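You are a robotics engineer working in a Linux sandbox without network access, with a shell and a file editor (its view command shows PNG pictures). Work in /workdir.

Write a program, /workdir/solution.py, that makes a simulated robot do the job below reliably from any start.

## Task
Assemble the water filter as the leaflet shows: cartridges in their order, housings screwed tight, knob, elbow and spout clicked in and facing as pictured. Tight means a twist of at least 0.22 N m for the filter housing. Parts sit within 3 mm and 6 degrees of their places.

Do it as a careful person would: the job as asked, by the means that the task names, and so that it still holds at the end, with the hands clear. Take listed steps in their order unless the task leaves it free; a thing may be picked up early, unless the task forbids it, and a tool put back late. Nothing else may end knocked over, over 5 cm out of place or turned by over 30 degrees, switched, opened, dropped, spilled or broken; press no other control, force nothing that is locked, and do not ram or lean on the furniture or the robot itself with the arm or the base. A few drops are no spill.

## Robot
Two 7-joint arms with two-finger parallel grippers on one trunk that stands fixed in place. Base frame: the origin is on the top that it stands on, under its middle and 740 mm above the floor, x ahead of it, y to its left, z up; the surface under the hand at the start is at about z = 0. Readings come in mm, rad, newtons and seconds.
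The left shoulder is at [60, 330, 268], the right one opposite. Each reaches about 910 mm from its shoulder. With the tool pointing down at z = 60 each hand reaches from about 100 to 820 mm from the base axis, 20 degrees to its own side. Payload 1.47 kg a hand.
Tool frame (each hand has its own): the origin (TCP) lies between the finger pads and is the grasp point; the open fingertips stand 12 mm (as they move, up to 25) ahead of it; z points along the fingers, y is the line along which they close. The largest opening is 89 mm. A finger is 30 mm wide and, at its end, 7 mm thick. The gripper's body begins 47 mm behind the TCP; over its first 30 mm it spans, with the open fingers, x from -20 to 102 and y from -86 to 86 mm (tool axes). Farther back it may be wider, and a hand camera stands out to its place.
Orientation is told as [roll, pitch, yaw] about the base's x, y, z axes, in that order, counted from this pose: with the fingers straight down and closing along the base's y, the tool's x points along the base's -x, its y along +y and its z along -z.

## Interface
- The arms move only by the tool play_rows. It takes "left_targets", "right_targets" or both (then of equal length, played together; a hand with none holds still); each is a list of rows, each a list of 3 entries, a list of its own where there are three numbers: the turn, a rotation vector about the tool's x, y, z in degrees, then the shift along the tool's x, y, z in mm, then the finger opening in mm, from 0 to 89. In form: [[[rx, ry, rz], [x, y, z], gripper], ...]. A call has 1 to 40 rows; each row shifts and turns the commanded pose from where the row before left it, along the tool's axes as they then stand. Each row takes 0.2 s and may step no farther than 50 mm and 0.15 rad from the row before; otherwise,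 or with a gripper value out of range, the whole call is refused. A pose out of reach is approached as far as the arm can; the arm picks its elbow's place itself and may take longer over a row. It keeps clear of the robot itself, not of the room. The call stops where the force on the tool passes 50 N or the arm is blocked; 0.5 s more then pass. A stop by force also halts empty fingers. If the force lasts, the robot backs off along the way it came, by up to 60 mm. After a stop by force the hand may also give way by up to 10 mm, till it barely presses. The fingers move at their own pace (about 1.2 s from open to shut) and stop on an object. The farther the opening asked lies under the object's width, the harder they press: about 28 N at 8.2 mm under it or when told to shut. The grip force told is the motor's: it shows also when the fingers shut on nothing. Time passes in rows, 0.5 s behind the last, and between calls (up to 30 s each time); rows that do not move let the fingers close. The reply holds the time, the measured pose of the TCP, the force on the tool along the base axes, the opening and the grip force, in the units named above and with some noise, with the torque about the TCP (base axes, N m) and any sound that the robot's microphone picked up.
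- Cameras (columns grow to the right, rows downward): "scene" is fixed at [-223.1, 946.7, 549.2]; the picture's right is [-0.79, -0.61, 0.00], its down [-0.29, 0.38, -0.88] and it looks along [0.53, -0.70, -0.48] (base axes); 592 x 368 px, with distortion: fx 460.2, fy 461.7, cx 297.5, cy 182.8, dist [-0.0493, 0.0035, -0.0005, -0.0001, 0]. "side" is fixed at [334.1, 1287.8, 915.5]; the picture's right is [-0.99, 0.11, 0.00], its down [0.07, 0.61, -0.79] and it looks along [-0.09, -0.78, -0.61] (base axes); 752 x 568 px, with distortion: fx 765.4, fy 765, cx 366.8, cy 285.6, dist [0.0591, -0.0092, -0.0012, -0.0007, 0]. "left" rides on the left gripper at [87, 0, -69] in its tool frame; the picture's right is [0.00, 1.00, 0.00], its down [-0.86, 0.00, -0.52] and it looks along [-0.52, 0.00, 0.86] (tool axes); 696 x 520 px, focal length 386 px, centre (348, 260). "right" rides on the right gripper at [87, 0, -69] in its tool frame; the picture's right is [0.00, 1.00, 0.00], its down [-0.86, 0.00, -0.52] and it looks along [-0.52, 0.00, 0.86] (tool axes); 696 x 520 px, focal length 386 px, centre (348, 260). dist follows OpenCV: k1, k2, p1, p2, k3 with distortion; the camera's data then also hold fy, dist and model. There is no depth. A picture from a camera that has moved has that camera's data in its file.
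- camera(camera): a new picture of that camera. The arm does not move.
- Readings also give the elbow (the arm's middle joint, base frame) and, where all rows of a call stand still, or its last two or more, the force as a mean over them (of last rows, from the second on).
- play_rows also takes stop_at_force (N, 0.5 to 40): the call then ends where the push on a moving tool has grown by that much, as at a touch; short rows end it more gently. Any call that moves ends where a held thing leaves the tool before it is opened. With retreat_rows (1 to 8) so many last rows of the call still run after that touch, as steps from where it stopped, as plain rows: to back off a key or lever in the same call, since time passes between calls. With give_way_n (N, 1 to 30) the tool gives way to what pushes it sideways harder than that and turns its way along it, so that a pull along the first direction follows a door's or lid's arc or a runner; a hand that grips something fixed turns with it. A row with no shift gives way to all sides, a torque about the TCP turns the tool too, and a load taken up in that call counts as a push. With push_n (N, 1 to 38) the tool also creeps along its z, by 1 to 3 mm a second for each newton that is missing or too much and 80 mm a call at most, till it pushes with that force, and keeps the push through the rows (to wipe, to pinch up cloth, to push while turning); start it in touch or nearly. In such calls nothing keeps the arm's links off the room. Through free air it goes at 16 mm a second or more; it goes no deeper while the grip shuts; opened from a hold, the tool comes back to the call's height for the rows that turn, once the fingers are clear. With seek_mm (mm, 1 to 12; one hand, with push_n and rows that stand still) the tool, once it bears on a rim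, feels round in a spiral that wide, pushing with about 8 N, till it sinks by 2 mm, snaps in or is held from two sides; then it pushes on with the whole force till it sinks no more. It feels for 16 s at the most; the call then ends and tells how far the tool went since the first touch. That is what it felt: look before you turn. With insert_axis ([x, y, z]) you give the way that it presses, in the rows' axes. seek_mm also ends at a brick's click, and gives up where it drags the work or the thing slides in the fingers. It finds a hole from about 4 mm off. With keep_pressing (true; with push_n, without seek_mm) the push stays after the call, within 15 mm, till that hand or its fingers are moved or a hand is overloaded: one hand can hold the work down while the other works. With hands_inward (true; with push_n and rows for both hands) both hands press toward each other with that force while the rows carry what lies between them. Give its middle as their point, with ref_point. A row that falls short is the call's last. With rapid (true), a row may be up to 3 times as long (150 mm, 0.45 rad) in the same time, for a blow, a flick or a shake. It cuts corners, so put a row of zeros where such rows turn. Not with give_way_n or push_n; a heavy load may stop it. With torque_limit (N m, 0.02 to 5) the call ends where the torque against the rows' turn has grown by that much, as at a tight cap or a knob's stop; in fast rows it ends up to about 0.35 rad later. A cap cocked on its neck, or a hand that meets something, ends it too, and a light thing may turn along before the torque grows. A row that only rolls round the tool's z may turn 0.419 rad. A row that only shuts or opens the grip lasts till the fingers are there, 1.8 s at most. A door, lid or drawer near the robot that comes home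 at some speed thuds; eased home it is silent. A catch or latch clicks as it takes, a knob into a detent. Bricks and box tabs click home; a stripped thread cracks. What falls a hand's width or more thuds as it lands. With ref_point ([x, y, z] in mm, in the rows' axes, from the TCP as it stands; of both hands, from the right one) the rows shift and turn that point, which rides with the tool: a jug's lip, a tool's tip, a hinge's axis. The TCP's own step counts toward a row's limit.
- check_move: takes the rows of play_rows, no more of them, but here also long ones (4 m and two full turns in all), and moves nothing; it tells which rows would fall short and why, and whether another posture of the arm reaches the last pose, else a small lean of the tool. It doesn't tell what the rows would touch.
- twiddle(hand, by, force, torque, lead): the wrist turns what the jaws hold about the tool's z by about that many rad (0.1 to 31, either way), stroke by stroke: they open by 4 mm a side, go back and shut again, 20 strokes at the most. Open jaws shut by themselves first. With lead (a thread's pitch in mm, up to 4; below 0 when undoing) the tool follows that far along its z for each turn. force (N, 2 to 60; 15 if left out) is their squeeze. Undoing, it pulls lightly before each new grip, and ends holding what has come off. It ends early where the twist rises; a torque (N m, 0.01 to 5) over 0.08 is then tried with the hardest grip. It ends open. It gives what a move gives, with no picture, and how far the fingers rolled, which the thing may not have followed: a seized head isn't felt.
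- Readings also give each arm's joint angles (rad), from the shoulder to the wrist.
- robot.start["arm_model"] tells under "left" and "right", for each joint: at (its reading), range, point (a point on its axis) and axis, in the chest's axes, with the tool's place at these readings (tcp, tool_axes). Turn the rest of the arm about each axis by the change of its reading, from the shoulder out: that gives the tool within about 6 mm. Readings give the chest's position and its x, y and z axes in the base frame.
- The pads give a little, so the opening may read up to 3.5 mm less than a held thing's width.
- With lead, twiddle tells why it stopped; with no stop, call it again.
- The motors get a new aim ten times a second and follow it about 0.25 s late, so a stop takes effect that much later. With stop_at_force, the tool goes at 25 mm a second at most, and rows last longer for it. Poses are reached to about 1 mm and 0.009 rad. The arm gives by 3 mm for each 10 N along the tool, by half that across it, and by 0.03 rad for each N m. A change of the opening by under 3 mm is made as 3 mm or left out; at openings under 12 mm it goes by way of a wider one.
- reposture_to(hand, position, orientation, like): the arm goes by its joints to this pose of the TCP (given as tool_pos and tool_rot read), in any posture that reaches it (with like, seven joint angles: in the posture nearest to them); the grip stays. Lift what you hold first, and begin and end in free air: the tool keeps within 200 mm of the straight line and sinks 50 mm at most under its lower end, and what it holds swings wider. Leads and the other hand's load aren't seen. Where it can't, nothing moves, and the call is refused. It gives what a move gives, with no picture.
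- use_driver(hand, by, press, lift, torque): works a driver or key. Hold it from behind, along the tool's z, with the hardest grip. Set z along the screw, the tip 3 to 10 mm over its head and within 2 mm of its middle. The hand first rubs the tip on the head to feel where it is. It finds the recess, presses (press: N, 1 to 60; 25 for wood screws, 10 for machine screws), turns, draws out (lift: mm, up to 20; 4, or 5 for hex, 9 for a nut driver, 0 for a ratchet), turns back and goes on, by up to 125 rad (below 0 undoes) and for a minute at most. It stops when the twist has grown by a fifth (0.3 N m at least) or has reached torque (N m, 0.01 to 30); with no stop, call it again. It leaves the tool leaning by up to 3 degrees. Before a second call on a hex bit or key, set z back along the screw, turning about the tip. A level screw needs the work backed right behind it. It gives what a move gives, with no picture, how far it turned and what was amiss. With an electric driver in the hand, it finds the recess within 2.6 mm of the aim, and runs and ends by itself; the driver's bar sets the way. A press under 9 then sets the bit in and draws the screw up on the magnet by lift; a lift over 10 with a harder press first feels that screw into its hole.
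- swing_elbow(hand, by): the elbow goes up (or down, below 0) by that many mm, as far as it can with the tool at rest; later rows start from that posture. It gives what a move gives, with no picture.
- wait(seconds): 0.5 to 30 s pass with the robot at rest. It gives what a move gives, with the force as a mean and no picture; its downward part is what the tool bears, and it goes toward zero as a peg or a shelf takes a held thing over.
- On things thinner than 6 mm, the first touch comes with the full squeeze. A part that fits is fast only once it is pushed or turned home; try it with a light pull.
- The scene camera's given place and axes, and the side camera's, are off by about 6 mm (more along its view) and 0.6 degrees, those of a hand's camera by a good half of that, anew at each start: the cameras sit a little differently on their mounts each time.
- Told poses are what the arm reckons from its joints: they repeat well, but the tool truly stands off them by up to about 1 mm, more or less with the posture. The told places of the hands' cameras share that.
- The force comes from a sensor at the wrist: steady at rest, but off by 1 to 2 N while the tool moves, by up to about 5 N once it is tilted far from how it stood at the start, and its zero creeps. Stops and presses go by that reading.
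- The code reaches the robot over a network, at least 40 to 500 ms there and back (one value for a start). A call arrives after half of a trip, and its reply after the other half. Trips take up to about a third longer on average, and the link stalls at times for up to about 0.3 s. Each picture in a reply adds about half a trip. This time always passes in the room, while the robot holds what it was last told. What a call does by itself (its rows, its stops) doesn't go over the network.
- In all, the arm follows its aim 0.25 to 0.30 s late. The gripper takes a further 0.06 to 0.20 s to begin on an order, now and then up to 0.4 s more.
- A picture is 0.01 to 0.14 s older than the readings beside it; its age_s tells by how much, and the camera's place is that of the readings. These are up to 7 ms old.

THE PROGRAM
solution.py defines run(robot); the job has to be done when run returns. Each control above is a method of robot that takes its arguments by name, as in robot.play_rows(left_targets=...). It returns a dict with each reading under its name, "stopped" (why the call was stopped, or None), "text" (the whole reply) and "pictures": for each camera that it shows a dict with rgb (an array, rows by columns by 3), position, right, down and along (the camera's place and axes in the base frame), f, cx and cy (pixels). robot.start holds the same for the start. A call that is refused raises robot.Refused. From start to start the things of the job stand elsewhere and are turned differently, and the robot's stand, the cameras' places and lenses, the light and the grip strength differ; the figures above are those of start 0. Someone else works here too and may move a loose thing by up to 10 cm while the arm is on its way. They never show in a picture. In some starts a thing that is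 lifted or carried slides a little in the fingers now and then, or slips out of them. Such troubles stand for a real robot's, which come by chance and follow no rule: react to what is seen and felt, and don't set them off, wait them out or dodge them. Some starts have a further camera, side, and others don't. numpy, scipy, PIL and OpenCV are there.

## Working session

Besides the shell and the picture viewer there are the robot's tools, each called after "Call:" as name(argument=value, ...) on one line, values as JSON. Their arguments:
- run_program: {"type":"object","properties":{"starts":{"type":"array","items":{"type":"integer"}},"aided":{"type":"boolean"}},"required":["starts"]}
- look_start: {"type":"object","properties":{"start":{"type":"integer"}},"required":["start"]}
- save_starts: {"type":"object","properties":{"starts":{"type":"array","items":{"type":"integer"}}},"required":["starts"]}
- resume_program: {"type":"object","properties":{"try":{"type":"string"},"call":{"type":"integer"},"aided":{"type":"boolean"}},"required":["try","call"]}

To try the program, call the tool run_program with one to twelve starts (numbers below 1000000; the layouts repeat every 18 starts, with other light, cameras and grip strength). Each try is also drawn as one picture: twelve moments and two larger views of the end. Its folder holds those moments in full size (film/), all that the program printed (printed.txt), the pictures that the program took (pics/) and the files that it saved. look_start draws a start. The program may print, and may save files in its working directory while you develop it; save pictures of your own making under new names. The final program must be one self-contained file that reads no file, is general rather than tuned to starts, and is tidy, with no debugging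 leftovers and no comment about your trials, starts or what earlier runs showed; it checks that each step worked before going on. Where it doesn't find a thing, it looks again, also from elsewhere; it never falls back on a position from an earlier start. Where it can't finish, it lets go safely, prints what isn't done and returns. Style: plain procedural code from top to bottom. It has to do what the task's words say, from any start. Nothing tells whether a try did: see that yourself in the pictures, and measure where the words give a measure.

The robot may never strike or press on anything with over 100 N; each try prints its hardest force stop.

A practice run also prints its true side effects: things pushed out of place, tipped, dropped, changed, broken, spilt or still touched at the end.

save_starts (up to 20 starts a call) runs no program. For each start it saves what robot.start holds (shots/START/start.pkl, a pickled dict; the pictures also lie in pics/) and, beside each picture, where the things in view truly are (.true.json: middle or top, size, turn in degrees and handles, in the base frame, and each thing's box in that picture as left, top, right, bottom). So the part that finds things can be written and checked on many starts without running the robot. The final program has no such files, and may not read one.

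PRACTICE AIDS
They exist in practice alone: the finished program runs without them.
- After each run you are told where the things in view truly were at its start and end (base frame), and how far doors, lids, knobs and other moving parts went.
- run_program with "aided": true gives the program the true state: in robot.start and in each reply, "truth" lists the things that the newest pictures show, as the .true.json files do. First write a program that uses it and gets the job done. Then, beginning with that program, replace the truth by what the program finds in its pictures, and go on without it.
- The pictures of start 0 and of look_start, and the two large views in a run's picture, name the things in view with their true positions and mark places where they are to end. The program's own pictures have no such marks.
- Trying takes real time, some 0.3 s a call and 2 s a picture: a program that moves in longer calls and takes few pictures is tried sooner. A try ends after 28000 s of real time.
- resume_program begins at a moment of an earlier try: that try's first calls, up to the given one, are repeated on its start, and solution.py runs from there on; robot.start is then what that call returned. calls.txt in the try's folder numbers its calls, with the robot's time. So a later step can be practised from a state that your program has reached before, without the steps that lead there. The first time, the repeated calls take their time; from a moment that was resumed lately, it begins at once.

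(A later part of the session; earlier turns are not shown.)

```bash
cd /workdir && cat src/i_plan* src/j_work*
```

```text
# ---------------------------------------------------------------- planning grips and moves

# Where a part may be taken: the grip's middle, the line along which the fingers close, the width there,
# how far the fingertips should reach past that middle, and what it costs to choose this grip.
CARTRIDGE_GRIPS = [((0, 0, 68), Y, 31.6, 13, 0)]
GRIPS = {
    "ring": [((0, 21, 2.4), Y, 10.3, 2.4, 0)],
    "white cartridge": CARTRIDGE_GRIPS, "black cartridge": CARTRIDGE_GRIPS, "orange cartridge": CARTRIDGE_GRIPS,
    "cap": [((0, 0, 6.5), Y, 39.2, 5, 0)],
    "housing": [((0, 0, 84), Y, 51.2, 14, 0), ((0, 0, 55), Y, 50, 12, 2), ((0, 0, 25), Y, 50, 12, 4)],
    "knob": [((0, 0, 12), Y, 25.8, 8, 0)],
    "cup": [((0, 0, 15), Y, 44, 7, 0)],
    "elbow": [grip for side in (1, -1) for grip in (((8.7, 0, 16), side * X, 34.6, 9, 0), ((4, 0, 16), side * Y, 17, 10, 1),
                                                    ((0, 0, 6.45), side * Z, 40.1, 7, 3))],
    "spout": [grip for side in (1, -1) for grip in (((8, 0, 138), side * Y, 10.2, 16, 0), ((0, 0, 75), side * X, 10.2, 4, 2))]}
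# The level on a part that the fingers have to stay above when it is put in its place.
LIP = {"cup": 6, "elbow": 1.5, "white cartridge": 20, "black cartridge": 20, "orange cartridge": 20}
PAD_OFFSETS = np.array(list(product(np.arange(-12, 12.1, 1.5), np.arange(2, 17, 0.5))))


def lowest(kind, T):
    return bounds(placed(SHAPES[kind], T))[0][2]


def alike(kind, T):
    """The poses in which a round part looks the same as in this one, the first with its y level."""
    if kind in FACING:
        return [T]
    level = np.cross(Z, T[:3, 2]) if abs(T[2, 2]) < 0.9999 else Y
    T = pose(np.c_[np.cross(unit(level), T[:3, 2]), unit(level), T[:3, 2]], T[:3, 3])
    ends = [T] + [T @ pose(INVERTED, 2 * middle(kind))] * (kind == "ring" or "cartridge" in kind)
    return [end @ pose(spin(Z, roll)) for end in ends for roll in range(0, 360, 15)]


def turned_round(T, about):
    return [pose(spin(Z, yaw), about) @ pose(None, -np.asarray(about)) @ T for yaw in range(0, 360, 15)]


def grip_in(kind, grip, turn, floors):
    """The tool's pose in the part's axes for this grip and turn, with the fingers' corners above each floor.

    A floor is (its upward direction in the part's axes, its level). Also gives what the grip lacks; None if there is none.
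    """
    centre, _, width, depth, cost = grip
    tips = centre + np.c_[-PAD_OFFSETS[:, 0], 0 * PAD_OFFSETS[:, 0], PAD_OFFSETS[:, 1]] @ turn.T
    lack = cost + (PAD_OFFSETS[:, 0] / 12) ** 2 + 3 * (1 - PAD_OFFSETS[:, 1] / depth) ** 2
    for up, level in floors if kind != "ring" else ():
        lack[tips @ up - 15 * abs(turn[:, 0] @ up) - (width / 2 + 12) * abs(turn[:, 1] @ up) < level + 1.3] = np.inf
    best = lack.argmin()
    return (pose(turn, tips[best] - fingertip(width) * turn[:, 2]), lack[best]) if np.isfinite(lack[best]) else None


def way_at(kind, T, in_hand, rise):
    """The tool's poses for a part resting in this pose: drawn back, gripping, and with the part lifted clear."""
    tool = T @ inverse(in_hand)
    return [shifted(tool, 120 * unit(0.6 * Z - tool[:3, 2])), tool, shifted(tool, rise * Z)]


def rise_from(part, T):
    """How far the part has to go up from this pose to be above all that stands near."""
    near = [bounds([solid])[1][2] for solid in other_solids(part, np.inf) if np.linalg.norm((solid[0] - T)[:2, 3]) < 110]
    return max(45, max([CRUISE_HEIGHT + 10] + [top + 30 for top in near]) - lowest(part["kind"], T))


def best_way(hand, part, poses, in_hand, gap, taking, rise):
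    """Of these poses of the part, the one where the hand can best take or leave it: (cost, joints, way, pose) or None."""
    kind, balls = part["kind"], hand_balls(gap)
    back, tool, _ = way_at(kind, poses[0], in_hand, rise)
    for share in (0, 0.2, 0.4):
        if (distance_to(apply(tool + share * (back - tool), balls[:, :3]), placed(SHAPES[kind], poses[0])) < balls[:, 3] - 1).any():
            return None
    ways = [way_at(kind, T, in_hand, rise)[::1 if taking else -1] for T in poses]
    found = reach(hand, ways, balls, part)
    return found and (found[0], found[1], ways[found[2]], poses[found[2]])


def wide_for(kind, width):
    """How wide the fingers are opened to come down round a part."""
    return 22 if kind == "ring" else width + 13


def loose_for(kind, width):
    """How wide they are opened to let it go."""
    return 14 if kind == "ring" else width + 10


def plan_move(part, targets, lean=100, lip=0):
    """The best way to take a part and leave it in one of these poses, which all stand alike; None if there is none.

    The hand may lean by so many degrees there, and its fingers stay above the lip, a level on the part.
    """
    kind, sources = part["kind"], alike(part["kind"], part["pose"])
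    floor, options = lowest(kind, part["pose"]), []
    for grip, angle in product(GRIPS[kind], range(-180, 180, 15)):
        ahead = spin(grip[1], angle) @ (X if grip[1][2] else -Z)
        turn = np.c_[np.cross(grip[1], ahead), grip[1], ahead]
        level = [T for T in sources if abs(T[2, :3] @ grip[1]) < 0.2 and T[2, :3] @ ahead < 0.1]
        level = [T for T in level if abs(T[2, :3] @ ahead - min(T[2, :3] @ ahead for T in level)) < 0.15]
        leans = [np.degrees(np.arccos(np.clip(-T[2, :3] @ ahead, -1, 1))) for T in level[:1] + targets[:1]]
        if level and leans[1] < lean + 2 and abs(targets[0][2, :3] @ grip[1]) < 0.2 and (kind != "ring" or leans[0] < 25):
            found = grip_in(kind, grip, turn, [(level[0][2, :3], floor - level[0][2, 3]),
                                               (targets[0][2, :3], lip or lowest(kind, targets[0]) - targets[0][2, 3])])
            if found:
                options.append((found[1] + sum((angle / 45) ** 2 for angle in leans) / 2 + leans[1] / 15 * (lean < 60),
                                grip[2], inverse(found[0]), level))
    best, rises = None, [rise_from(part, T) for T in (part["pose"], targets[0])]
    for number, (cost, width, in_hand, level) in enumerate(sorted(options, key=lambda option: option[0])):
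        for hand in HANDS:
            total = cost + 0.5 * (not is_parked(other_hand(hand)))
            if best and (total + 1.5 > best["cost"] or number > best["number"] + 3):
                continue
            take = best_way(hand, part, level, in_hand, wide_for(kind, width), True, rises[0])
            leave = take and best_way(hand, part, targets, in_hand, loose_for(kind, width), False, rises[1])
            if leave and (best is None or total + take[0] + leave[0] < best["cost"]):
                best = {"cost": total + take[0] + leave[0], "number": best["number"] if best else number, "hand": hand,
                        "width": width, "in_hand": in_hand, "take": take, "leave": leave, "end": "table"}
    return best


def free_spots(part, away_from=()):
    """Places on the table with room all round, the roomiest and nearest first."""
    base = world["base"]["pose"][:2, 3]
    spots = lattice(np.r_[90, base[1] - 520], np.r_[base[0] + 300, base[1] + 520], 20).reshape(-1, 2)
    for place, distance in [(place, 170) for place in away_from] + [(place, 95) for place in world["rack"]]:
        spots = spots[np.linalg.norm(spots - place[:2], axis=1) > distance]
    solids = world["fixed"] + [solid for other in world["parts"] if other is not part for solid in solids_of(other)]
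    room = np.min([np.minimum(distance_to(points, solids, 110.0), clutter_distance(points))
                   for points in (np.c_[spots, np.full(len(spots), z)] for z in (10, 90))], 0)
    here = centre_of(part)[:2] if part["pose"] is not None else base
    cost = np.linalg.norm(spots - here, axis=1) / 12 + np.linalg.norm(spots - base, axis=1) / 20 - room
    cost += world["chance"].uniform(0, 15, len(spots))
    chosen = []
    for k in np.argsort(cost):
        if room[k] > (60 if part["kind"] in ("housing", "spout") else 42) and all(np.linalg.norm(spots[k] - spot) > 90 for spot in chosen):
            chosen.append(spots[k])
    return chosen[:8]


def resting_at(kind, turn, spot):
    """The poses of a part that rests on this spot of the table like this, at any yaw."""
    T = pose(turn, np.r_[spot, 0] - turn @ middle(kind) * [1, 1, 0])
    T = shifted(T, -lowest(kind, T) * Z)
    return turned_round(T, np.r_[spot, 0])


def lies_under(part):
    """The loose parts that lie on this one or lean over it."""
    return [other for other in world["parts"] if other is not part and other["pose"] is not None and other["seat"] is None
            and any(overlaps(part["kind"], shifted(part["pose"], up * Z), solids_of(other)) for up in (6, 12, 25, 50))
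            and centre_of(other)[2] > centre_of(part)[2]]


# ---------------------------------------------------------------- taking and leaving parts

# For each part, heights over its seat: where it may first touch, and where it rests before it is pressed, screwed or
# dropped home; and how far the hand may lean as it puts the part there.
CARTRIDGE_FIT = (27, 0, 45)
FITS = {"ring": (21, 19, 0), "white cartridge": CARTRIDGE_FIT, "black cartridge": CARTRIDGE_FIT,
        "orange cartridge": CARTRIDGE_FIT, "cap": (7, 0, 30), "housing": (87, 10, 0), "knob": (11, 1.5, 15),
        "cup": (6, 0, 30), "elbow": (14.5, 1.5, 15), "spout": (15, 1, 15)}
# Where to feel for a hole, along the camera's view and across it. A picture tells less along the view.
FEELERS = sorted(([0.95 * (i + j % 2 / 2), 0.8 * j, 0] for i, j in product(range(-5, 6), repeat=2)),
                 key=lambda off: np.hypot(off[0], 1.4 * off[1]))
THREAD_PITCH = 3
TIGHT = 0.33


def tilt_between(T, other):
    return np.degrees(np.arccos(np.clip(T[:3, 2] @ other[:3, 2], -1, 1)))


def look_again(part, views):
    """Brings a loose part's pose up to date from close pictures, or marks it as lost."""
    kind, was, others = part["kind"], part["pose"], other_solids(part)
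    askew = 3 < tilt_between(was, np.eye(4)) % 90 < 87
    T, sure, _ = confirm(views, kind, was, [3, 3, 2, 4, 4, 5] if askew else [3, 3, 0.5, 0.7, 0.7, 5], others)
    note("look_again", kind, sure, apply(T - was, middle(kind)), tilt_between(T, was))
    if sure < 0.5:
        here = centre_of(part)[:2]
        found = find(views, kind, here - 130, here + 130, others, 1, [was])
        if found and found[0][0] > max(sure + 0.1, 0.42):
            sure, T = found[0]
            part["pose"] = T
            raise Trouble(f"the {kind} has moved")
    if sure < 0.3:
        lose(part, centre_of(part))
        raise Trouble(f"the {kind} is not where it was")
    part["pose"] = T


def check_load(hand):
    part = bot["held"][hand]
    if part and not part["width"] - max(4.5, 0.15 * part["width"]) < opening(hand) < part["width"] + 6:
        bot["held"][hand] = None
        lose(part, tool_pose(hand)[:3, 3])
        raise Trouble(f"the {part['kind']} slipped out of the {hand} hand")


def twist(hand, by, torque):
    """Turns a housing along its thread by so many rad. Tells whether the twist rose to this torque (N m)."""
    bot["reading"] = bot["robot"].twiddle(hand=hand, by=by, force=20, torque=torque, lead=float(np.sign(by)) * THREAD_PITCH)
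    bot["grip"][hand] = opening(hand)
    note("  twiddle", tool_pose(hand)[:3, 3], " ".join(bot["reading"]["text"].split("\n")[-3:]).split("]]")[-1])
    return "rose to the torque" in bot["reading"]["text"]


def take(part, plan):
    """Looks at the part from just above it, comes down round it, grips it and lifts it clear."""
    hand, kind, width = plan["hand"], part["kind"], plan["width"]
    _, q, way, part["pose"] = plan["take"]
    if not bring(hand, q, way[0]):
        raise Trouble(f"the {hand} arm has no clear way to the {kind}")
    set_grip(hand, wide_for(kind, width))
    look_again(part, [snap(hand)])
    back, tool, lifted = way_at(kind, part["pose"], plan["in_hand"], way[2][2, 3] - way[1][2, 3])
    if tool_gap([back, (back + tool) / 2, tool], hand_balls(wide_for(kind, width)), part) < -1:
        raise Trouble(f"there is no room round the {kind}")
    move(hand, back)
    near = tool + (back - tool) * 0.06
    blocked = move(hand, near, 5, touch=5)
    if not blocked and kind == "ring":
        move(hand, shifted(tool, -2.5 * Z), 0.8, touch=2)
    elif blocked or move(hand, tool, 2, touch=4) and np.linalg.norm((tool_pose(hand) - tool)[:3, 3]) > 2.5:
        move(hand, back)
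        raise Trouble(f"the fingers met something on their way to the {kind}")
    set_grip(hand, width - 10 if width > 22 else 0)
    note("grip", kind, opening(hand), (tool_pose(hand) - tool)[:3, 3])
    if abs(opening(hand) - width + 0.7) > 3:
        set_grip(hand, wide_for(kind, width))
        move(hand, back)
        raise Trouble(f"the fingers did not close on the {kind}")
    in_hand = shifted(plan["in_hand"], (inverse(tool_pose(hand)) @ tool)[:3, 3] * [1, 0, 1])
    part.update(home=plan["take"], pose=None, in_hand=in_hand, width=width)
    bot["held"][hand] = part
    if part.pop("threaded", False):
        twist(hand, -26, 0.6)
        set_grip(hand, width - 10)
    nudge(hand, 18 * Z, 5)
    move(hand, lifted, 15)
    check_load(hand)


def measure_load(hand, view):
    """Finds how the part sits in the hand, for it may have slid or tipped between the fingers. Tells whether it shows."""
    part = bot["held"][hand]
    pinch = view["tool"] @ pose(None, (fingertip(part["width"]) - 8) * Z)
    was = view["tool"] @ part["in_hand"]
    T, sure, _ = confirm([view], part["kind"], was, [1, 0.4, 0.4, 0.5, 0.6, 1], about=pinch, widths=(2, 1, 0.6, 0.4))
    first = sure
    for tip, drop in product((0, 9, -9, 18, -18, 27, -27, 36, -36), (0, 5, 10, 15)):
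        start = shifted(pinch @ pose(spin(Y, tip)) @ inverse(pinch) @ was, -drop * Z)
        other, other_sure, _ = confirm([view], part["kind"], start, [3, 0.5, 3, 1.5, 6, 2], about=pinch, widths=(4, 2, 1, 0.6, 0.4))
        if other_sure > max(sure, first + 0.07):
            T, sure = other, other_sure
        if sure > 0.55:
            break
    change = inverse(pinch) @ T @ inverse(was) @ pinch
    note("in hand", part["kind"], first, sure, change[:3, 3], np.degrees(Rotation.from_matrix(change[:3, :3]).as_rotvec()))
    if sure > 0.3:
        part["in_hand"] = inverse(view["tool"]) @ T
    return sure > 0.3


def tool_for(hand, T):
    """The tool's pose that brings the held part into this pose. A round part may be turned in any way about its axis."""
    part = bot["held"][hand]
    tool = T @ inverse(part["in_hand"])
    if part["kind"] not in FACING and abs(T[2, 2]) > 0.9:
        tool = pose(spin(Z, heading(tool_pose(hand)[:3, 1]) - heading(tool[:3, 1])), T[:3, 3]) @ pose(None, -T[:3, 3]) @ tool
    return tool


def has_room(hand, tool):
    part = bot["held"][hand]
    return (tool_gap([tool], hand_balls(loose_for(part["kind"], part["width"])), part) > -2
            and follow(hand, joints(hand), tool, -0.1)[1][0])


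def carry(hand, leg):
    if not bring(hand, leg[1], leg[2][0]):
        raise Trouble(f"the {hand} arm has no clear way with the {bot['held'][hand]['kind']}")
    check_load(hand)


def let_go(hand, T):
    """Opens the fingers round a part that now rests in this pose, and draws back."""
    part = bot["held"][hand]
    set_grip(hand, loose_for(part["kind"], part["width"]))
    part["pose"], bot["held"][hand] = T, None
    play(hand, still(2))
    back = unit(0.6 * Z - tool_pose(hand)[:3, 2])
    nudge(hand, 30 * back, 6)
    nudge(hand, 90 * back)


def put_down(hand, leg):
    """Sets the held part down on the table, or back where it came from, feeling for the touch."""
    part, (_, _, way, T) = bot["held"][hand], leg
    carry(hand, leg)
    measure_load(hand, snap(hand))
    tool = tool_for(hand, T)
    if not has_room(hand, tool):
        tool = way[1]
    move(hand, pose(tool[:3, :3], [*tool[:2, 3], tool_pose(hand)[2, 3]]))
    if part["kind"] in FACING and T[2, 2] > 0.9:
        if move(hand, shifted(tool, 20 * Z), 5, touch=5) or not feel_in(hand, tool, 18, 3):
            raise Trouble(f"the {part['kind']} does not go back")
    elif not move(hand, shifted(tool, 8 * Z), 5, touch=4):
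        move(hand, shifted(tool, -12 * Z), 1, touch=2.5)
    check_load(hand)
    note("put down", part["kind"], (tool_pose(hand) - tool)[:3, 3])
    let_go(hand, tool_pose(hand) @ part["in_hand"])


def hover(hand, tool):
    """Moves to a pose nearby, and again while the held part misses its place."""
    for attempt in range(3):
        move(hand, tool, 3)
        if np.linalg.norm(((tool_pose(hand) - tool) @ bot["held"][hand]["in_hand"])[:2, 3]) < 0.3:
            break


def feel_in(hand, tool, height, slack):
    """Lowers the held part from this height over the pose till it rests. At a rim it feels round, and on where it sinks."""
    view = spin(Z, heading(tool[:3, :3] @ CAMERA[:3, 2]))
    centre, deepest, number = np.zeros(3), np.inf, 0
    for attempt in range(32):
        off = centre + view @ FEELERS[number]
        hover(hand, shifted(tool, off + height * Z))
        note("  over", (tool_pose(hand) - shifted(tool, off + height * Z))[:3, 3])
        move(hand, shifted(tool, off - 4 * Z), 1.2, touch=3)
        check_load(hand)
        left = tool_pose(hand)[2, 3] - tool[2, 3]
        note("  felt", attempt, off, left, (tool_pose(hand) - tool)[:3, 3])
        if left < slack:
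            return True
        if left < deepest - 0.6:
            centre, deepest, number = (tool_pose(hand) - tool)[:3, 3] * [1, 1, 0], left, 0
        height, number = left + 3, number + 1
    return False


def put_on_base(hand, leg):
    """Carries the held part over its place, aims by a picture of both, and lowers it till it rests. Gives its pose."""
    part, base = bot["held"][hand], world["base"]
    kind, (entry, rest, _) = part["kind"], FITS[part["kind"]]
    on_base = inverse(base["pose"]) @ leg[3]
    carry(hand, leg)
    for height in (entry - rest + 12, entry - rest + 3):
        view = snap(hand)
        check_load(hand)
        if not measure_load(hand, view):
            raise Trouble(f"it does not show how the {kind} sits in the hand")
        refit_base([view])
        T = base["pose"] @ on_base
        if kind == "cap":
            T = pose(T[:3, :3], cartridge_top([view], T) - 6.4 * Z)
        tool = tool_for(hand, T)
        note("aim", kind, (T - leg[3])[:3, 3], (tool - leg[2][1])[:3, 3])
        if not has_room(hand, tool):
            raise Trouble(f"the {kind} has slid too far in the fingers")
        move(hand, pose(tool[:3, :3], [*tool[:2, 3], max(tool_pose(hand)[2, 3], tool[2, 3] + height)]))
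        if move(hand, shifted(tool, height * Z), 5, touch=4):
            raise Trouble(f"the {kind} met something over its place")
    if not feel_in(hand, tool, height, 2.5):
        raise Trouble(f"the {kind} does not go in")
    return T


def cartridge_top(views, T):
    """The middle of the top of the cartridge under this pose."""
    part = min((part for part in world["parts"] if "cartridge" in part["kind"] and part["seat"] is not None),
               key=lambda part: np.linalg.norm((part["pose"] - T)[:2, 3]))
    others = other_solids(part) + held_solids()
    fit, sure, _ = confirm(views, part["kind"], part["pose"], [0.4, 0.4, 0.3, 1, 1, 0.1], others, part["pose"], (2, 1, 0.6, 0.4))
    note("cartridge top", sure, apply(fit - part["pose"], 85.4 * Z))
    return apply(fit if sure > 0.25 else part["pose"], 85.4 * Z)


def click_in(hand, tool):
    """Presses the held part straight down, harder and harder, till it clicks or a light pull shows that it is fast."""
    for force in (17, 23, 30):
        play(hand, still(4), push_n=force, insert_axis=(-tool_pose(hand)[2, :3]).tolist())
        note("  press", force, (tool_pose(hand) - tool)[:3, 3], bot["reading"][hand + "_ft_force"], heard("snap", "click"))
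        if heard("snap", "click"):
            return
    move(hand, tool, 1)
    if not nudge(hand, 8 * Z, 1, touch=4):
        raise Trouble(f"the {bot['held'][hand]['kind']} does not click in")
    move(hand, tool, 1)


def screw_on(hand, seat):
    """Takes a new grip on the housing, square to its neck, and turns it. Tells whether it came tight."""
    bot["held"][hand]["threaded"] = True
    set_grip(hand, 62)
    height = seat[2, 3] + FITS["housing"][1] + 70 + fingertip(51)
    move(hand, pose(tool_turn(heading(-tool_pose(hand)[:3, 0])), [*seat[:2, 3], height]), 3)
    return any(twist(hand, 22, TIGHT) for attempt in range(3))


def is_seated(part, seat, views, leeway=1):
    """Whether the pictures show the part in its seat. Its pose becomes what they show."""
    kind, T = part["kind"], world["base"]["pose"] @ seat
    fit, sure, _ = confirm(views, kind, T, [1, 1, 2, 2, 2, 4], other_solids(part), widths=(3, 1.5, 0.8, 0.5))
    off = np.linalg.norm(apply(fit - T, middle(kind)))
    turned = np.degrees(np.arccos(np.clip(fit[:3, 0] @ T[:3, 0], -1, 1))) if kind in FACING else 0
    note("seated?", kind, len(views), sure, apply(fit - T, middle(kind)), tilt_between(fit, T), turned)
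    good = sure > 0.35 and off < 2.3 * leeway and max(tilt_between(fit, T), turned) < 4.5 * leeway
    part["pose"] = T if good else fit
    return good


def shows_seated(part, seat, hand):
    """Checks a part just fitted by a picture from where the hand stands and, in doubt, by more from round about."""
    views = [snap(hand)]
    refit_base(views)
    if is_seated(part, seat, views):
        return True
    views += close_views(apply(world["base"]["pose"] @ seat, middle(part["kind"])))
    refit_base(views)
    return is_seated(part, seat, views, 3 if part["kind"] in CLICKING else 1.1)
```

```bash
cd /workdir && cat src/k_main*; cat dev/run1.py; cat tools/dev.sh tools/build.sh tools/tr.sh tools/lg.sh tools/st.py tools/ed.py
```

```text
# ---------------------------------------------------------------- the job

def seat_at(place, height, facing=0):
    return pose(spin(Z, facing), [*place, height])


# The leaflet's steps in their order, each with its parts and their poses on the base.
STEPS = [[("ring", seat_at(neck, PLATE)) for neck in NECKS],
         [(colour + " cartridge", seat_at(neck, PLATE)) for colour, neck in zip(("white", "black", "orange"), NECKS)],
         [("cap", seat_at(neck, 111)) for neck in NECKS],
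         [("housing", seat_at(neck, 36)) for neck in NECKS],
         [("knob", seat_at(SHAFT, 38)), ("cup", seat_at(DRIP_RING, PLATE))],
         [("elbow", seat_at(INLET, 48, 90)), ("spout", seat_at(OUTLET, 34, 180))]]
MOST_TROUBLES = 9


def plan_fitting(part, seat, any_facing=False):
    """The move that puts a part in its seat, or only sets it into its socket facing any way."""
    kind = part["kind"]
    T = shifted(world["base"]["pose"] @ seat, FITS[kind][1] * Z)
    targets = turned_round(T, T[:3, 3]) if any_facing or kind not in FACING else [T]
    plan = plan_move(part, targets, 100 if any_facing else FITS[kind][2], LIP.get(kind, 0))
    return plan and {**plan, "end": "socket" if any_facing else "seat"}


def best_with_sequel(part, plans, plan_sequel):
    """Of these moves, the one that costs least together with what has to follow it."""
    was, options = part["pose"], []
    for plan in filter(None, plans):
        part["pose"] = plan["leave"][3]
        sequel = plan_sequel()
        part["pose"] = was
        if sequel:
            options.append({**plan, "cost": plan["cost"] + sequel["cost"]})
    return min(options, key=lambda option: option["cost"], default=None)


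def plan_standing(part, seat, spots):
    """A move that stands the part up, in its socket or on one of these spots, so that the next one can fit it."""
    if part["kind"] in FACING:
        plans = [plan_fitting(part, seat, any_facing=True)]
    else:
        plans = [plan_move(part, resting_at(part["kind"], UPRIGHT, spot)) for spot in spots]
    return best_with_sequel(part, plans, lambda: plan_fitting(part, seat))


def plan_laying(part, seat, spots):
    """A move that lays the part on its side on one of these spots, turned so that it can be stood up from there."""
    turns = [spin(X, 90), spin(X, -90)] if part["kind"] in FACING else [ROLLED] * (part["kind"] != "ring")
    for spot, turn in product(spots, turns):
        plans = [plan_move(part, [T]) for T in resting_at(part["kind"], turn, spot)[::2]]
        plan = best_with_sequel(part, plans, lambda: plan_fitting(part, seat) or plan_standing(part, seat, [spot]))
        if plan:
            return plan
    return None


def plan_clearing(part, away_from):
    """A move that takes a part out of the way, to rest as it does now."""
    turn = max(rests(part["kind"]), key=lambda rest: rest[2] @ part["pose"][2, :3])
    spots = [] if part["kind"] in FACING and turn[2, 2] > 0.5 else free_spots(part, away_from)
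    return next(filter(None, (plan_move(part, resting_at(part["kind"], turn, spot)) for spot in spots)), None)


def carry_out(part, seat, plan):
    """Takes the part and leaves it as planned. In its seat, it is made fast and checked."""
    hand, kind = plan["hand"], part["kind"]
    part["moves"] += 1
    take(part, plan)
    if plan["end"] == "table":
        return put_down(hand, plan["leave"])
    T = put_on_base(hand, plan["leave"])
    if plan["end"] == "socket":
        return let_go(hand, T)
    if kind in CLICKING:
        click_in(hand, tool_pose(hand))
    tight = kind != "housing" or screw_on(hand, world["base"]["pose"] @ seat)
    let_go(hand, T)
    set_grip(hand, 89)
    if not tight:
        raise Trouble("the housing does not come tight")
    part["seat"] = seat
    if not shows_seated(part, seat, hand):
        part["seat"] = None
        raise Trouble(f"the {kind} is not home")


def clear_away(part, places):
    plan = plan_clearing(part, places)
    if plan:
        carry_out(part, None, plan)
    return bool(plan)


def find_missing(kind):
    """Looks for a part that is not in sight: under the parts that stand raised, and all over the table."""
    part = next(part for part in world["parts"] if part["kind"] == kind and part["seat"] is None)
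    for other in loose_parts():
        place = centre_of(other)
        if lowest(other["kind"], other["pose"]) > 4 and other["kind"] not in ("ring", "spout") and clear_away(other, [place]):
            part["last"] = place[:2]
            break
    if not search(part):
        raise Trouble(f"no {kind} is to be seen")


def advance(kind, seat):
    """Makes the next move that brings such a part nearer to this seat. Tells whether there was one."""
    if all(part["kind"] != kind for part in loose_parts()):
        find_missing(kind)
    free = [part for part in loose_parts() if part["kind"] == kind and not lies_under(part)]
    for planner in (lambda part: plan_fitting(part, seat), lambda part: plan_standing(part, seat, free_spots(part)),
                    lambda part: plan_laying(part, seat, free_spots(part)[:4])):
        options = [(plan["cost"], k, plan) for k, plan in enumerate(map(planner, free)) if plan]
        if options:
            _, k, plan = min(options)
            carry_out(free[k], seat, plan)
            return True
    return False


def make_room(kind, seat):
    """Where no hand can get at a part or its seat, looks how much room there really is, or moves a neighbour."""
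    ours = [part for part in loose_parts() if part["kind"] == kind]
    for part in ours:
        if not part.get("looked round") and clutter_distance(centre_of(part)[None] + 70 * Z)[0] < 90:
            part["looked round"] = True
            return look_round(centre_of(part))
    places = [centre_of(part) for part in ours] + [apply(world["base"]["pose"], seat[:3, 3])]
    others = [(min(np.linalg.norm((centre_of(other) - place)[:2]) for place in places), other)
              for other in loose_parts() if other["kind"] != kind]
    for distance, other in sorted(others, key=lambda near: near[0] + 60 * near[1]["moves"]):
        if distance < 150 and clear_away(other, places):
            return
    raise Trouble(f"no hand can get at the {kind}")


def open_seats(step):
    return [(kind, seat) for kind, seat in step if all(part["seat"] is not seat for part in world["parts"])]


def inspect():
    """Looks at the base from four sides, to see where it stands and whether the parts that show on it are still home."""
    place = world["base"]["pose"][:3, 3]
    views = close_views(place + 50 * Z)
    try:
        refit_base(views)
    except Trouble:
        base = find_base(views, place[:2] - 200, place[:2] + 200, 4)
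        move_base(look_for_base()[0] if base is None else base)
        views = close_views(world["base"]["pose"][:3, 3] + 50 * Z)
        refit_base(views)
    housed = [part["seat"][1, 3] for part in fitted_parts() if part["kind"] == "housing"]
    for part in fitted_parts():
        shown = part["kind"] == "housing" or part["seat"][1, 3] not in housed
        if shown and not is_seated(part, part["seat"], views, 1.1):
            more = close_views(apply(world["base"]["pose"] @ part["seat"], middle(part["kind"])))
            if not is_seated(part, part["seat"], more, 3 if part["kind"] in CLICKING else 1.1):
                print(f"the {part['kind']} has left its seat")
                part["seat"] = None
    return views


def fell_into_place(part, views):
    """Whether a lost part has dropped just where it was to go. One that is not screwed or clicked is then home."""
    loose = part["kind"] in ("housing", *CLICKING)
    for step in STEPS:
        for kind, seat in open_seats(step):
            if kind == part["kind"] and is_seated(part, shifted(seat, loose * FITS[kind][1] * Z), views):
                part["seat"] = None if loose else seat
                return True
    part["pose"] = None
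    return False


def catch_up():
    """Checks the work so far, and finds the parts that got lost."""
    views = inspect()
    world["in doubt"] = False
    for part in world["parts"]:
        if part["pose"] is None and part["last"] is not None and not fell_into_place(part, views) and not search(part):
            part["last"] = None


def draw_up(hand):
    """Lifts a hand, with what it holds, over the things on the table."""
    balls = riding_balls(hand)
    low = (apply(tool_pose(hand), balls[:, :3])[:, 2] - balls[:, 3]).min()
    if low < 150:
        nudge(hand, (150 - low) * Z, 8)


def places_to_leave(hand):
    """Ways to put the held part back where it came from, or else on a free spot."""
    part = bot["held"][hand]
    kind, gap = part["kind"], loose_for(part["kind"], part["width"])
    turns = [turn for turn in rests(kind) if kind not in FACING or abs(turn[2, 2]) < 0.5]
    elsewhere = (best_way(hand, part, resting_at(kind, turn, spot), part["in_hand"], gap, False, CRUISE_HEIGHT + 10)
                 for turn, spot in product(turns, free_spots(part)))
    return chain([part["home"]], filter(None, elsewhere))


def recover(hand):
    """Gets a hand free and up after a trouble."""
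    for leg in islice(places_to_leave(hand), 4) if bot["held"][hand] else [None]:
        try:
            draw_up(hand)
            check_load(hand)
            if bot["held"][hand]:
                put_down(hand, leg)
            return
        except Trouble as trouble:
            print(trouble)


def assemble():
    """Makes move after move for the first of the leaflet's steps that is not done, till none is left or too much goes wrong."""
    troubles = np.zeros(len(STEPS), int)
    for move_number in range(120):
        number = next((k for k, step in enumerate(STEPS) if open_seats(step)), -1)
        if troubles[number] > MOST_TROUBLES or any(bot["held"].values()):
            return
        world["unrest"] = 0.6 * troubles[number]
        seats = open_seats(STEPS[number])
        try:
            if world["in doubt"] or not seats:
                catch_up()
                if not any(map(open_seats, STEPS)):
                    return
            elif not any(advance(kind, seat) for kind, seat in seats):
                make_room(*seats[0])
        except Trouble as trouble:
            print(trouble)
            troubles[number] += 1
            for hand in HANDS:
                recover(hand)


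def withdraw(hand):
    """Lowers what the hand still holds till it rests, lets go, and parks the arm."""
    if bot["held"][hand]:
        nudge(hand, -tool_pose(hand)[2, 3] * Z, 4, touch=3)
        let_go(hand, tool_pose(hand) @ bot["held"][hand]["in_hand"])
    park(hand)


def run(robot):
    begin(robot)
    for attempt in range(2):
        try:
            survey()
            assemble()
            break
        except Trouble as trouble:
            print(trouble)
    for hand in HANDS:
        try:
            withdraw(hand)
        except Trouble as trouble:
            print(trouble)
    left = [kind for step in STEPS for kind, _ in open_seats(step)]
    print("Not in place: " + ", ".join(left) if left else "The water filter is assembled.")
MOST_TROUBLES = 4

def fmt(a):
    if isinstance(a, np.ndarray): return "[" + " ".join("%.1f" % x for x in a.ravel()) + "]"
    if isinstance(a, (float, np.floating)): return "%.2f" % a
    return str(a)
def note(*a): print("#%d t%.0f" % (bot["robot"].n, bot["reading"]["time_s"]), *map(fmt, a))
def dump(name):
    pickle.dump({"world": {k: v for k, v in world.items() if k not in ("templates",)},
                 "bot": {k: v for k, v in bot.items() if k not in ("robot", "reading")}}, open(name, "wb"))
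_carry_out = carry_out
def carry_out(part, seat, plan):
    w, l = plan["take"][2][1], plan["leave"][2][1]
    LOG["tag"] = part["kind"]
    bot["aim"] = {h: tool_pose(h) for h in HANDS}; dump("state_%d.pkl" % bot["robot"].n) if DUMP else 0
    note("== MOVE", part["kind"], plan["hand"], plan["end"], plan["cost"], "lean %.0f>%.0f" % tuple(np.degrees(np.arccos(np.clip(-x[2, 2], -1, 1))) for x in (w, l)),
         centre_of(part), "->", plan["leave"][3][:3, 3])
    return _carry_out(part, seat, plan)
_survey = survey
def survey():
    LOG["tag"] = "survey"
    _survey()
    for p in world["parts"]: note("found", p["kind"], None if p["pose"] is None else centre_of(p))
DUMP = True
_begin = begin
def begin(robot):
    if robot.start["time_s"] < 1: return _begin(robot)
    import glob, os, re
    found = []
    for f in sorted(glob.glob("/workdir/runs/*/printed.txt")):
        for n, t in re.findall(r"^#(\d+) t(\d+) == MOVE", open(f).read(), re.M):
            g = os.path.dirname(f) + "/state_%s.pkl" % n
            if abs(int(t) - robot.start["time_s"]) < 40 and os.path.exists(g):
                S = pickle.load(open(g, "rb"))
                found.append((round(sum(np.linalg.norm(S["bot"]["aim"][h][:3, 3] - robot.start[h + "_tool_pos"]) for h in HANDS) / 5), abs(int(t) - robot.start["time_s"]), -len(found), g, int(n), S))
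    d, _, _, g, robot.n, S = min(found)
    print("resuming", g, d)
    world.update(S["world"], templates={}); bot.update(S["bot"], robot=robot, reading=robot.start)
    for p in world["parts"]:
        for step in STEPS:
            for k, seat in step:
                if p["seat"] is not None and k == p["kind"] and np.allclose(p["seat"][:2, 3], seat[:2, 3]): p["seat"] = seat
    world.setdefault("rack", []); world.setdefault("in doubt", False)
    move_base(world["base"]["pose"])
    play("left", still())
    globals()["survey"] = lambda: None
_run = run
def run(robot):
    try:
        _run(Spy(robot))
    except Exception:
        import traceback; traceback.print_exc(file=sys.stdout)
    note("END")
    print(" " * 3000)
_advance = advance
def advance(kind, seat):
    k = next(k for k, step in enumerate(STEPS) if open_seats(step))
    if INSPECT and k != LOG.setdefault("step", k):
        LOG["step"] = k; LOG["tag"] = "inspect"; note("== INSPECT"); views = inspect()
        for step in STEPS[k:k + 1]:
            for kk, st in step:
                note("EMPTY"); is_seated({"kind": kk, "pose": None}, shifted(st, (kk in ("housing", *CLICKING)) * FITS[kk][1] * Z), views)
    return _advance(kind, seat)
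INSPECT = True
#!/bin/sh
# dev.sh [devfile [run call]]
cd /workdir; cat dev/rec.py dev/${1:-run1}.py > /tmp/d.py
tools/build.sh /tmp/d.py; python tools/lint.py
#!/bin/sh
# build.sh [dev file]: joins the pieces into solution.py
cd /workdir
cat src/[a-z]_*.py $1 > solution.py
#!/bin/sh
# tr.sh run-prefix: trouble lines of each run, with the last call number
for d in /workdir/runs/$1*; do echo "== $(basename $d)"; grep -v '^ *$' $d/printed.txt | awk '{ if ($1 ~ /^#[0-9]+$/) n=$1; else printf "%s %s | ", n, substr($0,1,'${W:-70}') } END {print ""}'; done
#!/bin/sh
# lg.sh run from to [grep -v pattern]
grep -v '^ *$' /workdir/runs/$1/printed.txt | awk -v a=$2 -v b=$3 '{ if ($1 ~ /^#[0-9]+$/) n=substr($1,2)+0; if (n>=a && n<=b) print }' | grep -Ev "${4:-found|  over}" | sed 's/^\(#[0-9]*\) t[0-9]*/\1/' | cut -c1-${W:-190}
exec(open('/workdir/tools/ds.py').read())
def note(*a): print(*a)
def loadstate(f):
    S=pickle.load(open(f,'rb')); fresh(); world.update(S['world']); bot.update(S['bot'])
    for p in world['parts']:
        for step in STEPS:
            for k,seat in step:
                if p['seat'] is not None and k==p['kind'] and np.allclose(p['seat'],seat): p['seat']=seat
    world.setdefault('rack',[])
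def sub(f,a,b,n=1):
    f='/workdir/src/'+f+'.py'; s=open(f).read(); assert s.count(a)==n,(f,a,s.count(a)); open(f,'w').write(s.replace(a,b))
def between(f,a,b,new):
    f='/workdir/src/'+f+'.py'; s=open(f).read(); i=s.index(a); j=s.index(b,i) if b else len(s); open(f,'w').write(s[:i]+new+s[j:])
```

```bash
cd /workdir && cat tools/ds.py dev/rec.py; cat tools/t23.py; cat tools/t24.py; tools/tr.sh 025; ls runs
```

```text
import sys,glob,pickle,time,os,json
import numpy as np
np.set_printoptions(precision=2,suppress=True,linewidth=200)
for f in sorted(glob.glob('/workdir/src/[a-z]_*.py')): exec(compile(open(f).read(),f,'exec'))
def loadrun(d):
    L=pickle.load(open(d+'/log.pkl','rb'))
    files=sorted(glob.glob(d+'/pics/*.png'),key=lambda f:int(os.path.basename(f).split('_')[0]))[-len(L['views']):]
    by={int(os.path.basename(f).split('_')[0]):f for f in files}
    for k,v in enumerate(L['views']):
        f=files[k] if len(files)==len(L['views']) else by[v['call']]
        v['rgb']=cv2.imread(f)[:,:,::-1].copy(); v['file']=f
    return L
TPL={}
def fresh():
    bot.update(held={h:None for h in HANDS},grip={h:89 for h in HANDS},cast={},mount={h:np.eye(4) for h in HANDS},shoulder={'left':np.array([60,330,267.9]),'right':np.array([60,-330,267.9])},
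      reading={'left_joint angles':PARKED,'right_joint angles':PARKED,'left_finger_gap':89,'right_finger_gap':89})
    world.clear(); world.update(parts=[],templates=TPL,chance=np.random.default_rng(0),unrest=0,fixed=stand_solids(),walls=np.array([[-400.0,-560],[680,560]]))
def gam(i,g=0.65): return (255*(np.clip(i,0,255)/255.)**g).astype(np.uint8)
def sheet(ims,cols,out='view/a.png',scale=1):
    h=max(i.shape[0] for i in ims); w=max(i.shape[1] for i in ims)
    ims=[np.pad(i if i.ndim==3 else np.dstack([i]*3),((0,h-i.shape[0]),(0,w-i.shape[1]),(0,0))) for i in ims]
    ims+=[ims[0]*0]*(-len(ims)%cols)
    S=np.vstack([np.hstack(ims[i:i+cols]) for i in range(0,len(ims),cols)])
    if scale!=1: S=cv2.resize(S,None,fx=scale,fy=scale,interpolation=cv2.INTER_AREA if scale<1 else cv2.INTER_CUBIC)
    cv2.imwrite('/workdir/'+out,S[:,:,::-1])
RUNS=['/workdir/runs/013_start0']+sorted(glob.glob('/workdir/runs/015_start*'),key=lambda s:int(s.split('start')[-1]))
def truth0(L):
    T={}
    for v in L['views']:
        if v['tag'] in('survey','cal'):
            for t in v['truth']: T[(t['name'],tuple(np.round(np.array(t['centre'])/4)))]=t
    out=[]
    for t in T.values():
        if not any(o['name']==t['name'] and np.linalg.norm(np.subtract(o['centre'],t['centre']))<5 for o in out): out.append(t)
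    return out
def draw(v,solids,T,others=(),box=None,scale=2,width=1.5,im=None,col=None):
    C=inverse(camera_pose(v))@T
    P,pl,ac,st=find_edges(v,solids,C,others,width); uv=pixels(v,apply(C,P))
    if im is None:
        im=gam(v['rgb']); im=np.where(clear_of_robot(v)[...,None],im,im//2+np.array([0,40,40],np.uint8)).astype(np.uint8)
        im=cv2.resize(im,None,fx=scale,fy=scale,interpolation=cv2.INTER_CUBIC)
    for q,p,s in zip(uv,pl,st):
        good=np.linalg.norm(q-p)<0.9 and s>0.025
        cv2.circle(im,tuple((((q+.5)*scale-.5)*16).astype(int).tolist()),12,col or((0,255,0) if good else (255,0,0)),-1,cv2.LINE_AA,4)
    if box:
        c=(uv.mean(0) if len(uv) else pixels(v,C[:3,3]))*scale; im=cv2.getRectSubPix(im,(box,box),(float(c[0]),float(c[1])))
    return im
KIND={'sealing ring':'ring','sediment cartridge':'white cartridge','carbon cartridge':'black cartridge','mineral cartridge':'orange cartridge','cartridge cap':'cap','filter housing':'housing','drip cup':'cup','inlet elbow':'elbow','filter spout':'spout','filter base':'base'}
def tposes(t):
    k=KIND[t['name']]; c=np.array(t['centre'],float); y=t['yaw']; z0=t['foot_top_z'][0]
    if k=='base': return [pose(spin(Z,y+90),[*c[:2],0])]
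    if k=='spout': R=spin(Z,y-90); return [pose(R,[*(c-30*R[:,0])[:2],10])]
    if k=='elbow':
        out=[]
        for s in (1,-1):
          for f in (0,180):
            x=spin(Z,y+f)@X; z=s*np.cross(Z,x); R=np.c_[x,np.cross(z,x),z]; out.append(pose(R,c+[0,0,.3]-R@[8.75,0,6.25]))
        return out
    if t['tilt']>60:
        R=spin(Z,y)@spin(Y,90); return [pose(R,[*(c-R[:,2]*t['size'][2]/2)[:2],{'housing':25.5}.get(k,15.6)])]
    return [pose(None,[*c[:2],11 if k=='ring' else 0])]
def setcal(d):
    x,B=pickle.load(open('/workdir/view/cal.pkl','rb'))[d]
    for k,h in enumerate(HANDS): bot['mount'][h]=small_move(x[6*k:6*k+6])
    return B


# ================================================================ dev only
import pickle, time, sys
np.set_printoptions(precision=1, suppress=True, linewidth=200)
LOG = {"views": [], "truth": []}
_snap = snap
class Spy:
    def __init__(s, r): s.r = r; s.n = 0; s.start = r.start; s.Refused = r.Refused; s.truth = r.start.get("truth", [])
    def __getattr__(s, k):
        f = getattr(s.r, k)
        def g(**kw):
            try: out = f(**kw)
            except s.r.Refused as e:
                if k != 'reposture_to': print('  REFUSED', k, str(e)[:200])
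                raise
            s.n += 1
            if k == 'camera': s.truth = out.get("truth", [])
            return out
        return g
def snap(hand):
    v = _snap(hand)
    v["call"] = bot["robot"].n
    LOG["views"].append({**{k: x for k, x in v.items() if k != "rgb"}, "truth": bot["robot"].truth, "tag": LOG.get("tag")})
    pickle.dump(LOG, open("log.pkl", "wb"))
    return v
exec(open('/workdir/tools/st.py').read())
loadstate('/workdir/runs/025_start6/state_127.pkl')
part=[p for p in loose_parts() if p['kind']=='ring'][0]; print(centre_of(part)); kind='ring'
grip=GRIPS[kind][0]
for hand in HANDS:
  for angle in (0,15,-15,30,-30,45,-45):
    ahead=spin(grip[1],angle)@-Z; turn=np.c_[np.cross(grip[1],ahead),grip[1],ahead]
    in_hand=inverse(grip_in(kind,grip,turn,[])[0]); balls=hand_balls(22); rise=rise_from(part,part['pose'])
    S=[T for T in alike(kind,part['pose']) if T[2,2]>0]
    ways=np.array([way_at(kind,T,in_hand,rise) for T in S])
    sp=tool_gap(ways,balls,part); n=[[len(postures(hand,w)) for w in way] for way in ways]
    g=[max([arm_gap(hand,postures(hand,way[1]),balls[:len(BODY_BALLS)],PARKED,part).max()] if len(postures(hand,way[1])) else [-99]) for way in ways]
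    ok=[bool(reach(hand,[w],balls,part)) for w in ways]
    print(hand,angle,'spare>0',(sp>0).sum(),'ik',(np.min(n,1)>0).sum(),'armgap best',np.round(max(g)),'both',sum((s>0)&(x>0)&(min(m)>0) for s,x,m in zip(sp,g,n)),'reach',sum(ok))
exec(open('/workdir/tools/st.py').read())
def report(hand,q,gap):
    balls=hand_balls(gap); c,r=arm_balls(hand,q,balls); c=c[0]; link=np.r_[LINK_OF_BALL,np.full(len(balls),6)]
    d=distance_to(c,world['fixed'],200.)-r
    print(' q',np.ravel(q),'stand gap by link',{l:round(d[link==l].min()) for l in range(2,7)},'tool ball',d[link==6].argmin())
    G=np.linalg.norm(c[:,None]-c,axis=2)-r[:,None]-r
    print('  pairs',{(a,b):round(G[link==a][:,link==b].min()) for a,b in ((6,0),(6,1),(6,2),(6,3),(5,0),(5,1),(5,2),(4,0),(4,1),(3,0),(3,1))})
for run,st,c,kind in (('025_start10',214,217,'black cartridge'),('025_start5',534,538,'knob')):
    loadstate('/workdir/runs/%s/state_%d.pkl'%(run,st)); L=pickle.load(open('/workdir/runs/%s/log.pkl'%run,'rb'))
    v=[v for v in L['views'] if v['call']==c][0]; print(run,v['tool'][:3,3],v['tool'][:3,2],v['tool'][:3,0])
    T=v['tool']; q=v['joints']['left']; back=unit(0.6*Z-T[:3,2])
    for s in (0,60,110,120):
        q,_=follow('left',q,shifted(T,-s*back)); print(s,shifted(T,-s*back)[:3,3],end=''); report('left',q,v['gap'])
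    if kind=='knob':
        for s in (18,120):
            q,_=follow('left',q,shifted(T,-120*back+s*Z)); print('up',s,end=''); report('left',q,v['gap'])
== 025_start0
#185 the ring has left its seat | #238 no hand can get at the ring | #238 no hand can get at the ring | #238 no hand can get at the ring | #238 no hand can get at the ring | #238 no hand can get at the ring | #238 Not in place: ring, black cartridge, orange cartridge, cap, cap, cap,  | 
== 025_start1
#184 the ring has left its seat | #239 no hand can get at the ring | #239 no hand can get at the ring | #239 no hand can get at the ring | #239 no hand can get at the ring | #239 no hand can get at the ring | #239 Not in place: ring, black cartridge, orange cartridge, cap, cap, cap,  | 
== 025_start10
#217 the left hand was stopped: out of reach | #222 the left hand was stopped: out of reach | #227 the left hand was stopped: out of reach | #232 the left hand was stopped: out of reach | #237 the left hand was stopped: out of reach | #237 Not in place: black cartridge, orange cartridge, cap, cap, cap, housin | 
== 025_start11
#141 the ring has moved | #506 the fingers met something on their way to the housing | #511 the housing has moved | #787 The water filter is assembled. | 
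== 025_start12
#402 the fingers did not close on the housing | #406 the housing has moved | #635 the left hand was stopped: stopped in row 13 (left hand): the held thi | #635 the elbow slipped out of the left hand | #862 The water filter is assembled. | 
== 025_start2
#319 the fingers did not close on the cap | #328 the cap has moved | #815 The water filter is assembled. | 
== 025_start3
#174 the ring has left its seat | #186 the ring has left its seat | #234 the ring has left its seat | #289 no hand can get at the ring | #289 no hand can get at the ring | #289 no hand can get at the ring | #289 no hand can get at the ring | #289 no hand can get at the ring | #289 Not in place: ring, ring, ring, black cartridge, orange cartridge, cap | 
== 025_start4
#172 the ring has left its seat | #214 no hand can get at the ring | #214 no hand can get at the ring | #214 no hand can get at the ring | #214 no hand can get at the ring | #214 no hand can get at the ring | #214 Not in place: ring, black cartridge, orange cartridge, cap, cap, cap,  | 
== 025_start5
#542 the left hand was stopped: out of reach | #542 the left hand was stopped: out of reach | #542 the left hand was stopped: out of reach | #542 the left hand was stopped: out of reach | #542 the left hand was stopped: out of reach | #542 Not in place: knob, cup, elbow, spout | 
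== 025_start6
#141 no hand can get at the ring | #141 no hand can get at the ring | #141 no hand can get at the ring | #141 no hand can get at the ring | #141 no hand can get at the ring | #141 Not in place: ring, white cartridge, black cartridge, orange cartridge | 
== 025_start7
#201 the ring has left its seat | #210 the left hand was stopped: stopped in row 8 (left hand): the held thin | #210 the white cartridge slipped out of the left hand | #252 the ring has left its seat | #340 no hand can get at the ring | #340 no hand can get at the ring | #340 no hand can get at the ring | #340 no hand can get at the ring | #340 no hand can get at the ring | #340 Not in place: ring, ring, white cartridge, black cartridge, orange car | 
== 025_start8
#180 the ring has left its seat | #194 the ring has left its seat | #246 the ring has left its seat | #341 no hand can get at the ring | #341 no hand can get at the ring | #341 no hand can get at the ring | #341 no hand can get at the ring | #341 no hand can get at the ring | #341 Not in place: ring, ring, ring, black cartridge, orange cartridge, cap | 
002_start0
003_start0
004_start0
005_start0
006_start0
007_start0
008_start0
008_start1
008_start18
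008_start2
009_start0
010_start0
010_start18
010_start36
010_start54
011_start0
011_start18
011_start36
012_start0
012_start7
013_start0
013_start7
014_start0
014_start18
014_start36
015_start10
015_start14
015_start15
015_start2
015_start3
015_start4
015_start5
015_start7
015_start8
015_start9
016_start0
017_start0
018_start0
019_start0
020_start0
020_start15
020_start9
021_start0
021_start15
021_start5
021_start9
022_start15
023_start15
024_start15
025_start0
025_start1
025_start10
025_start11
025_start12
025_start2
025_start3
025_start4
025_start5
025_start6
025_start7
025_start8
026_start10
```

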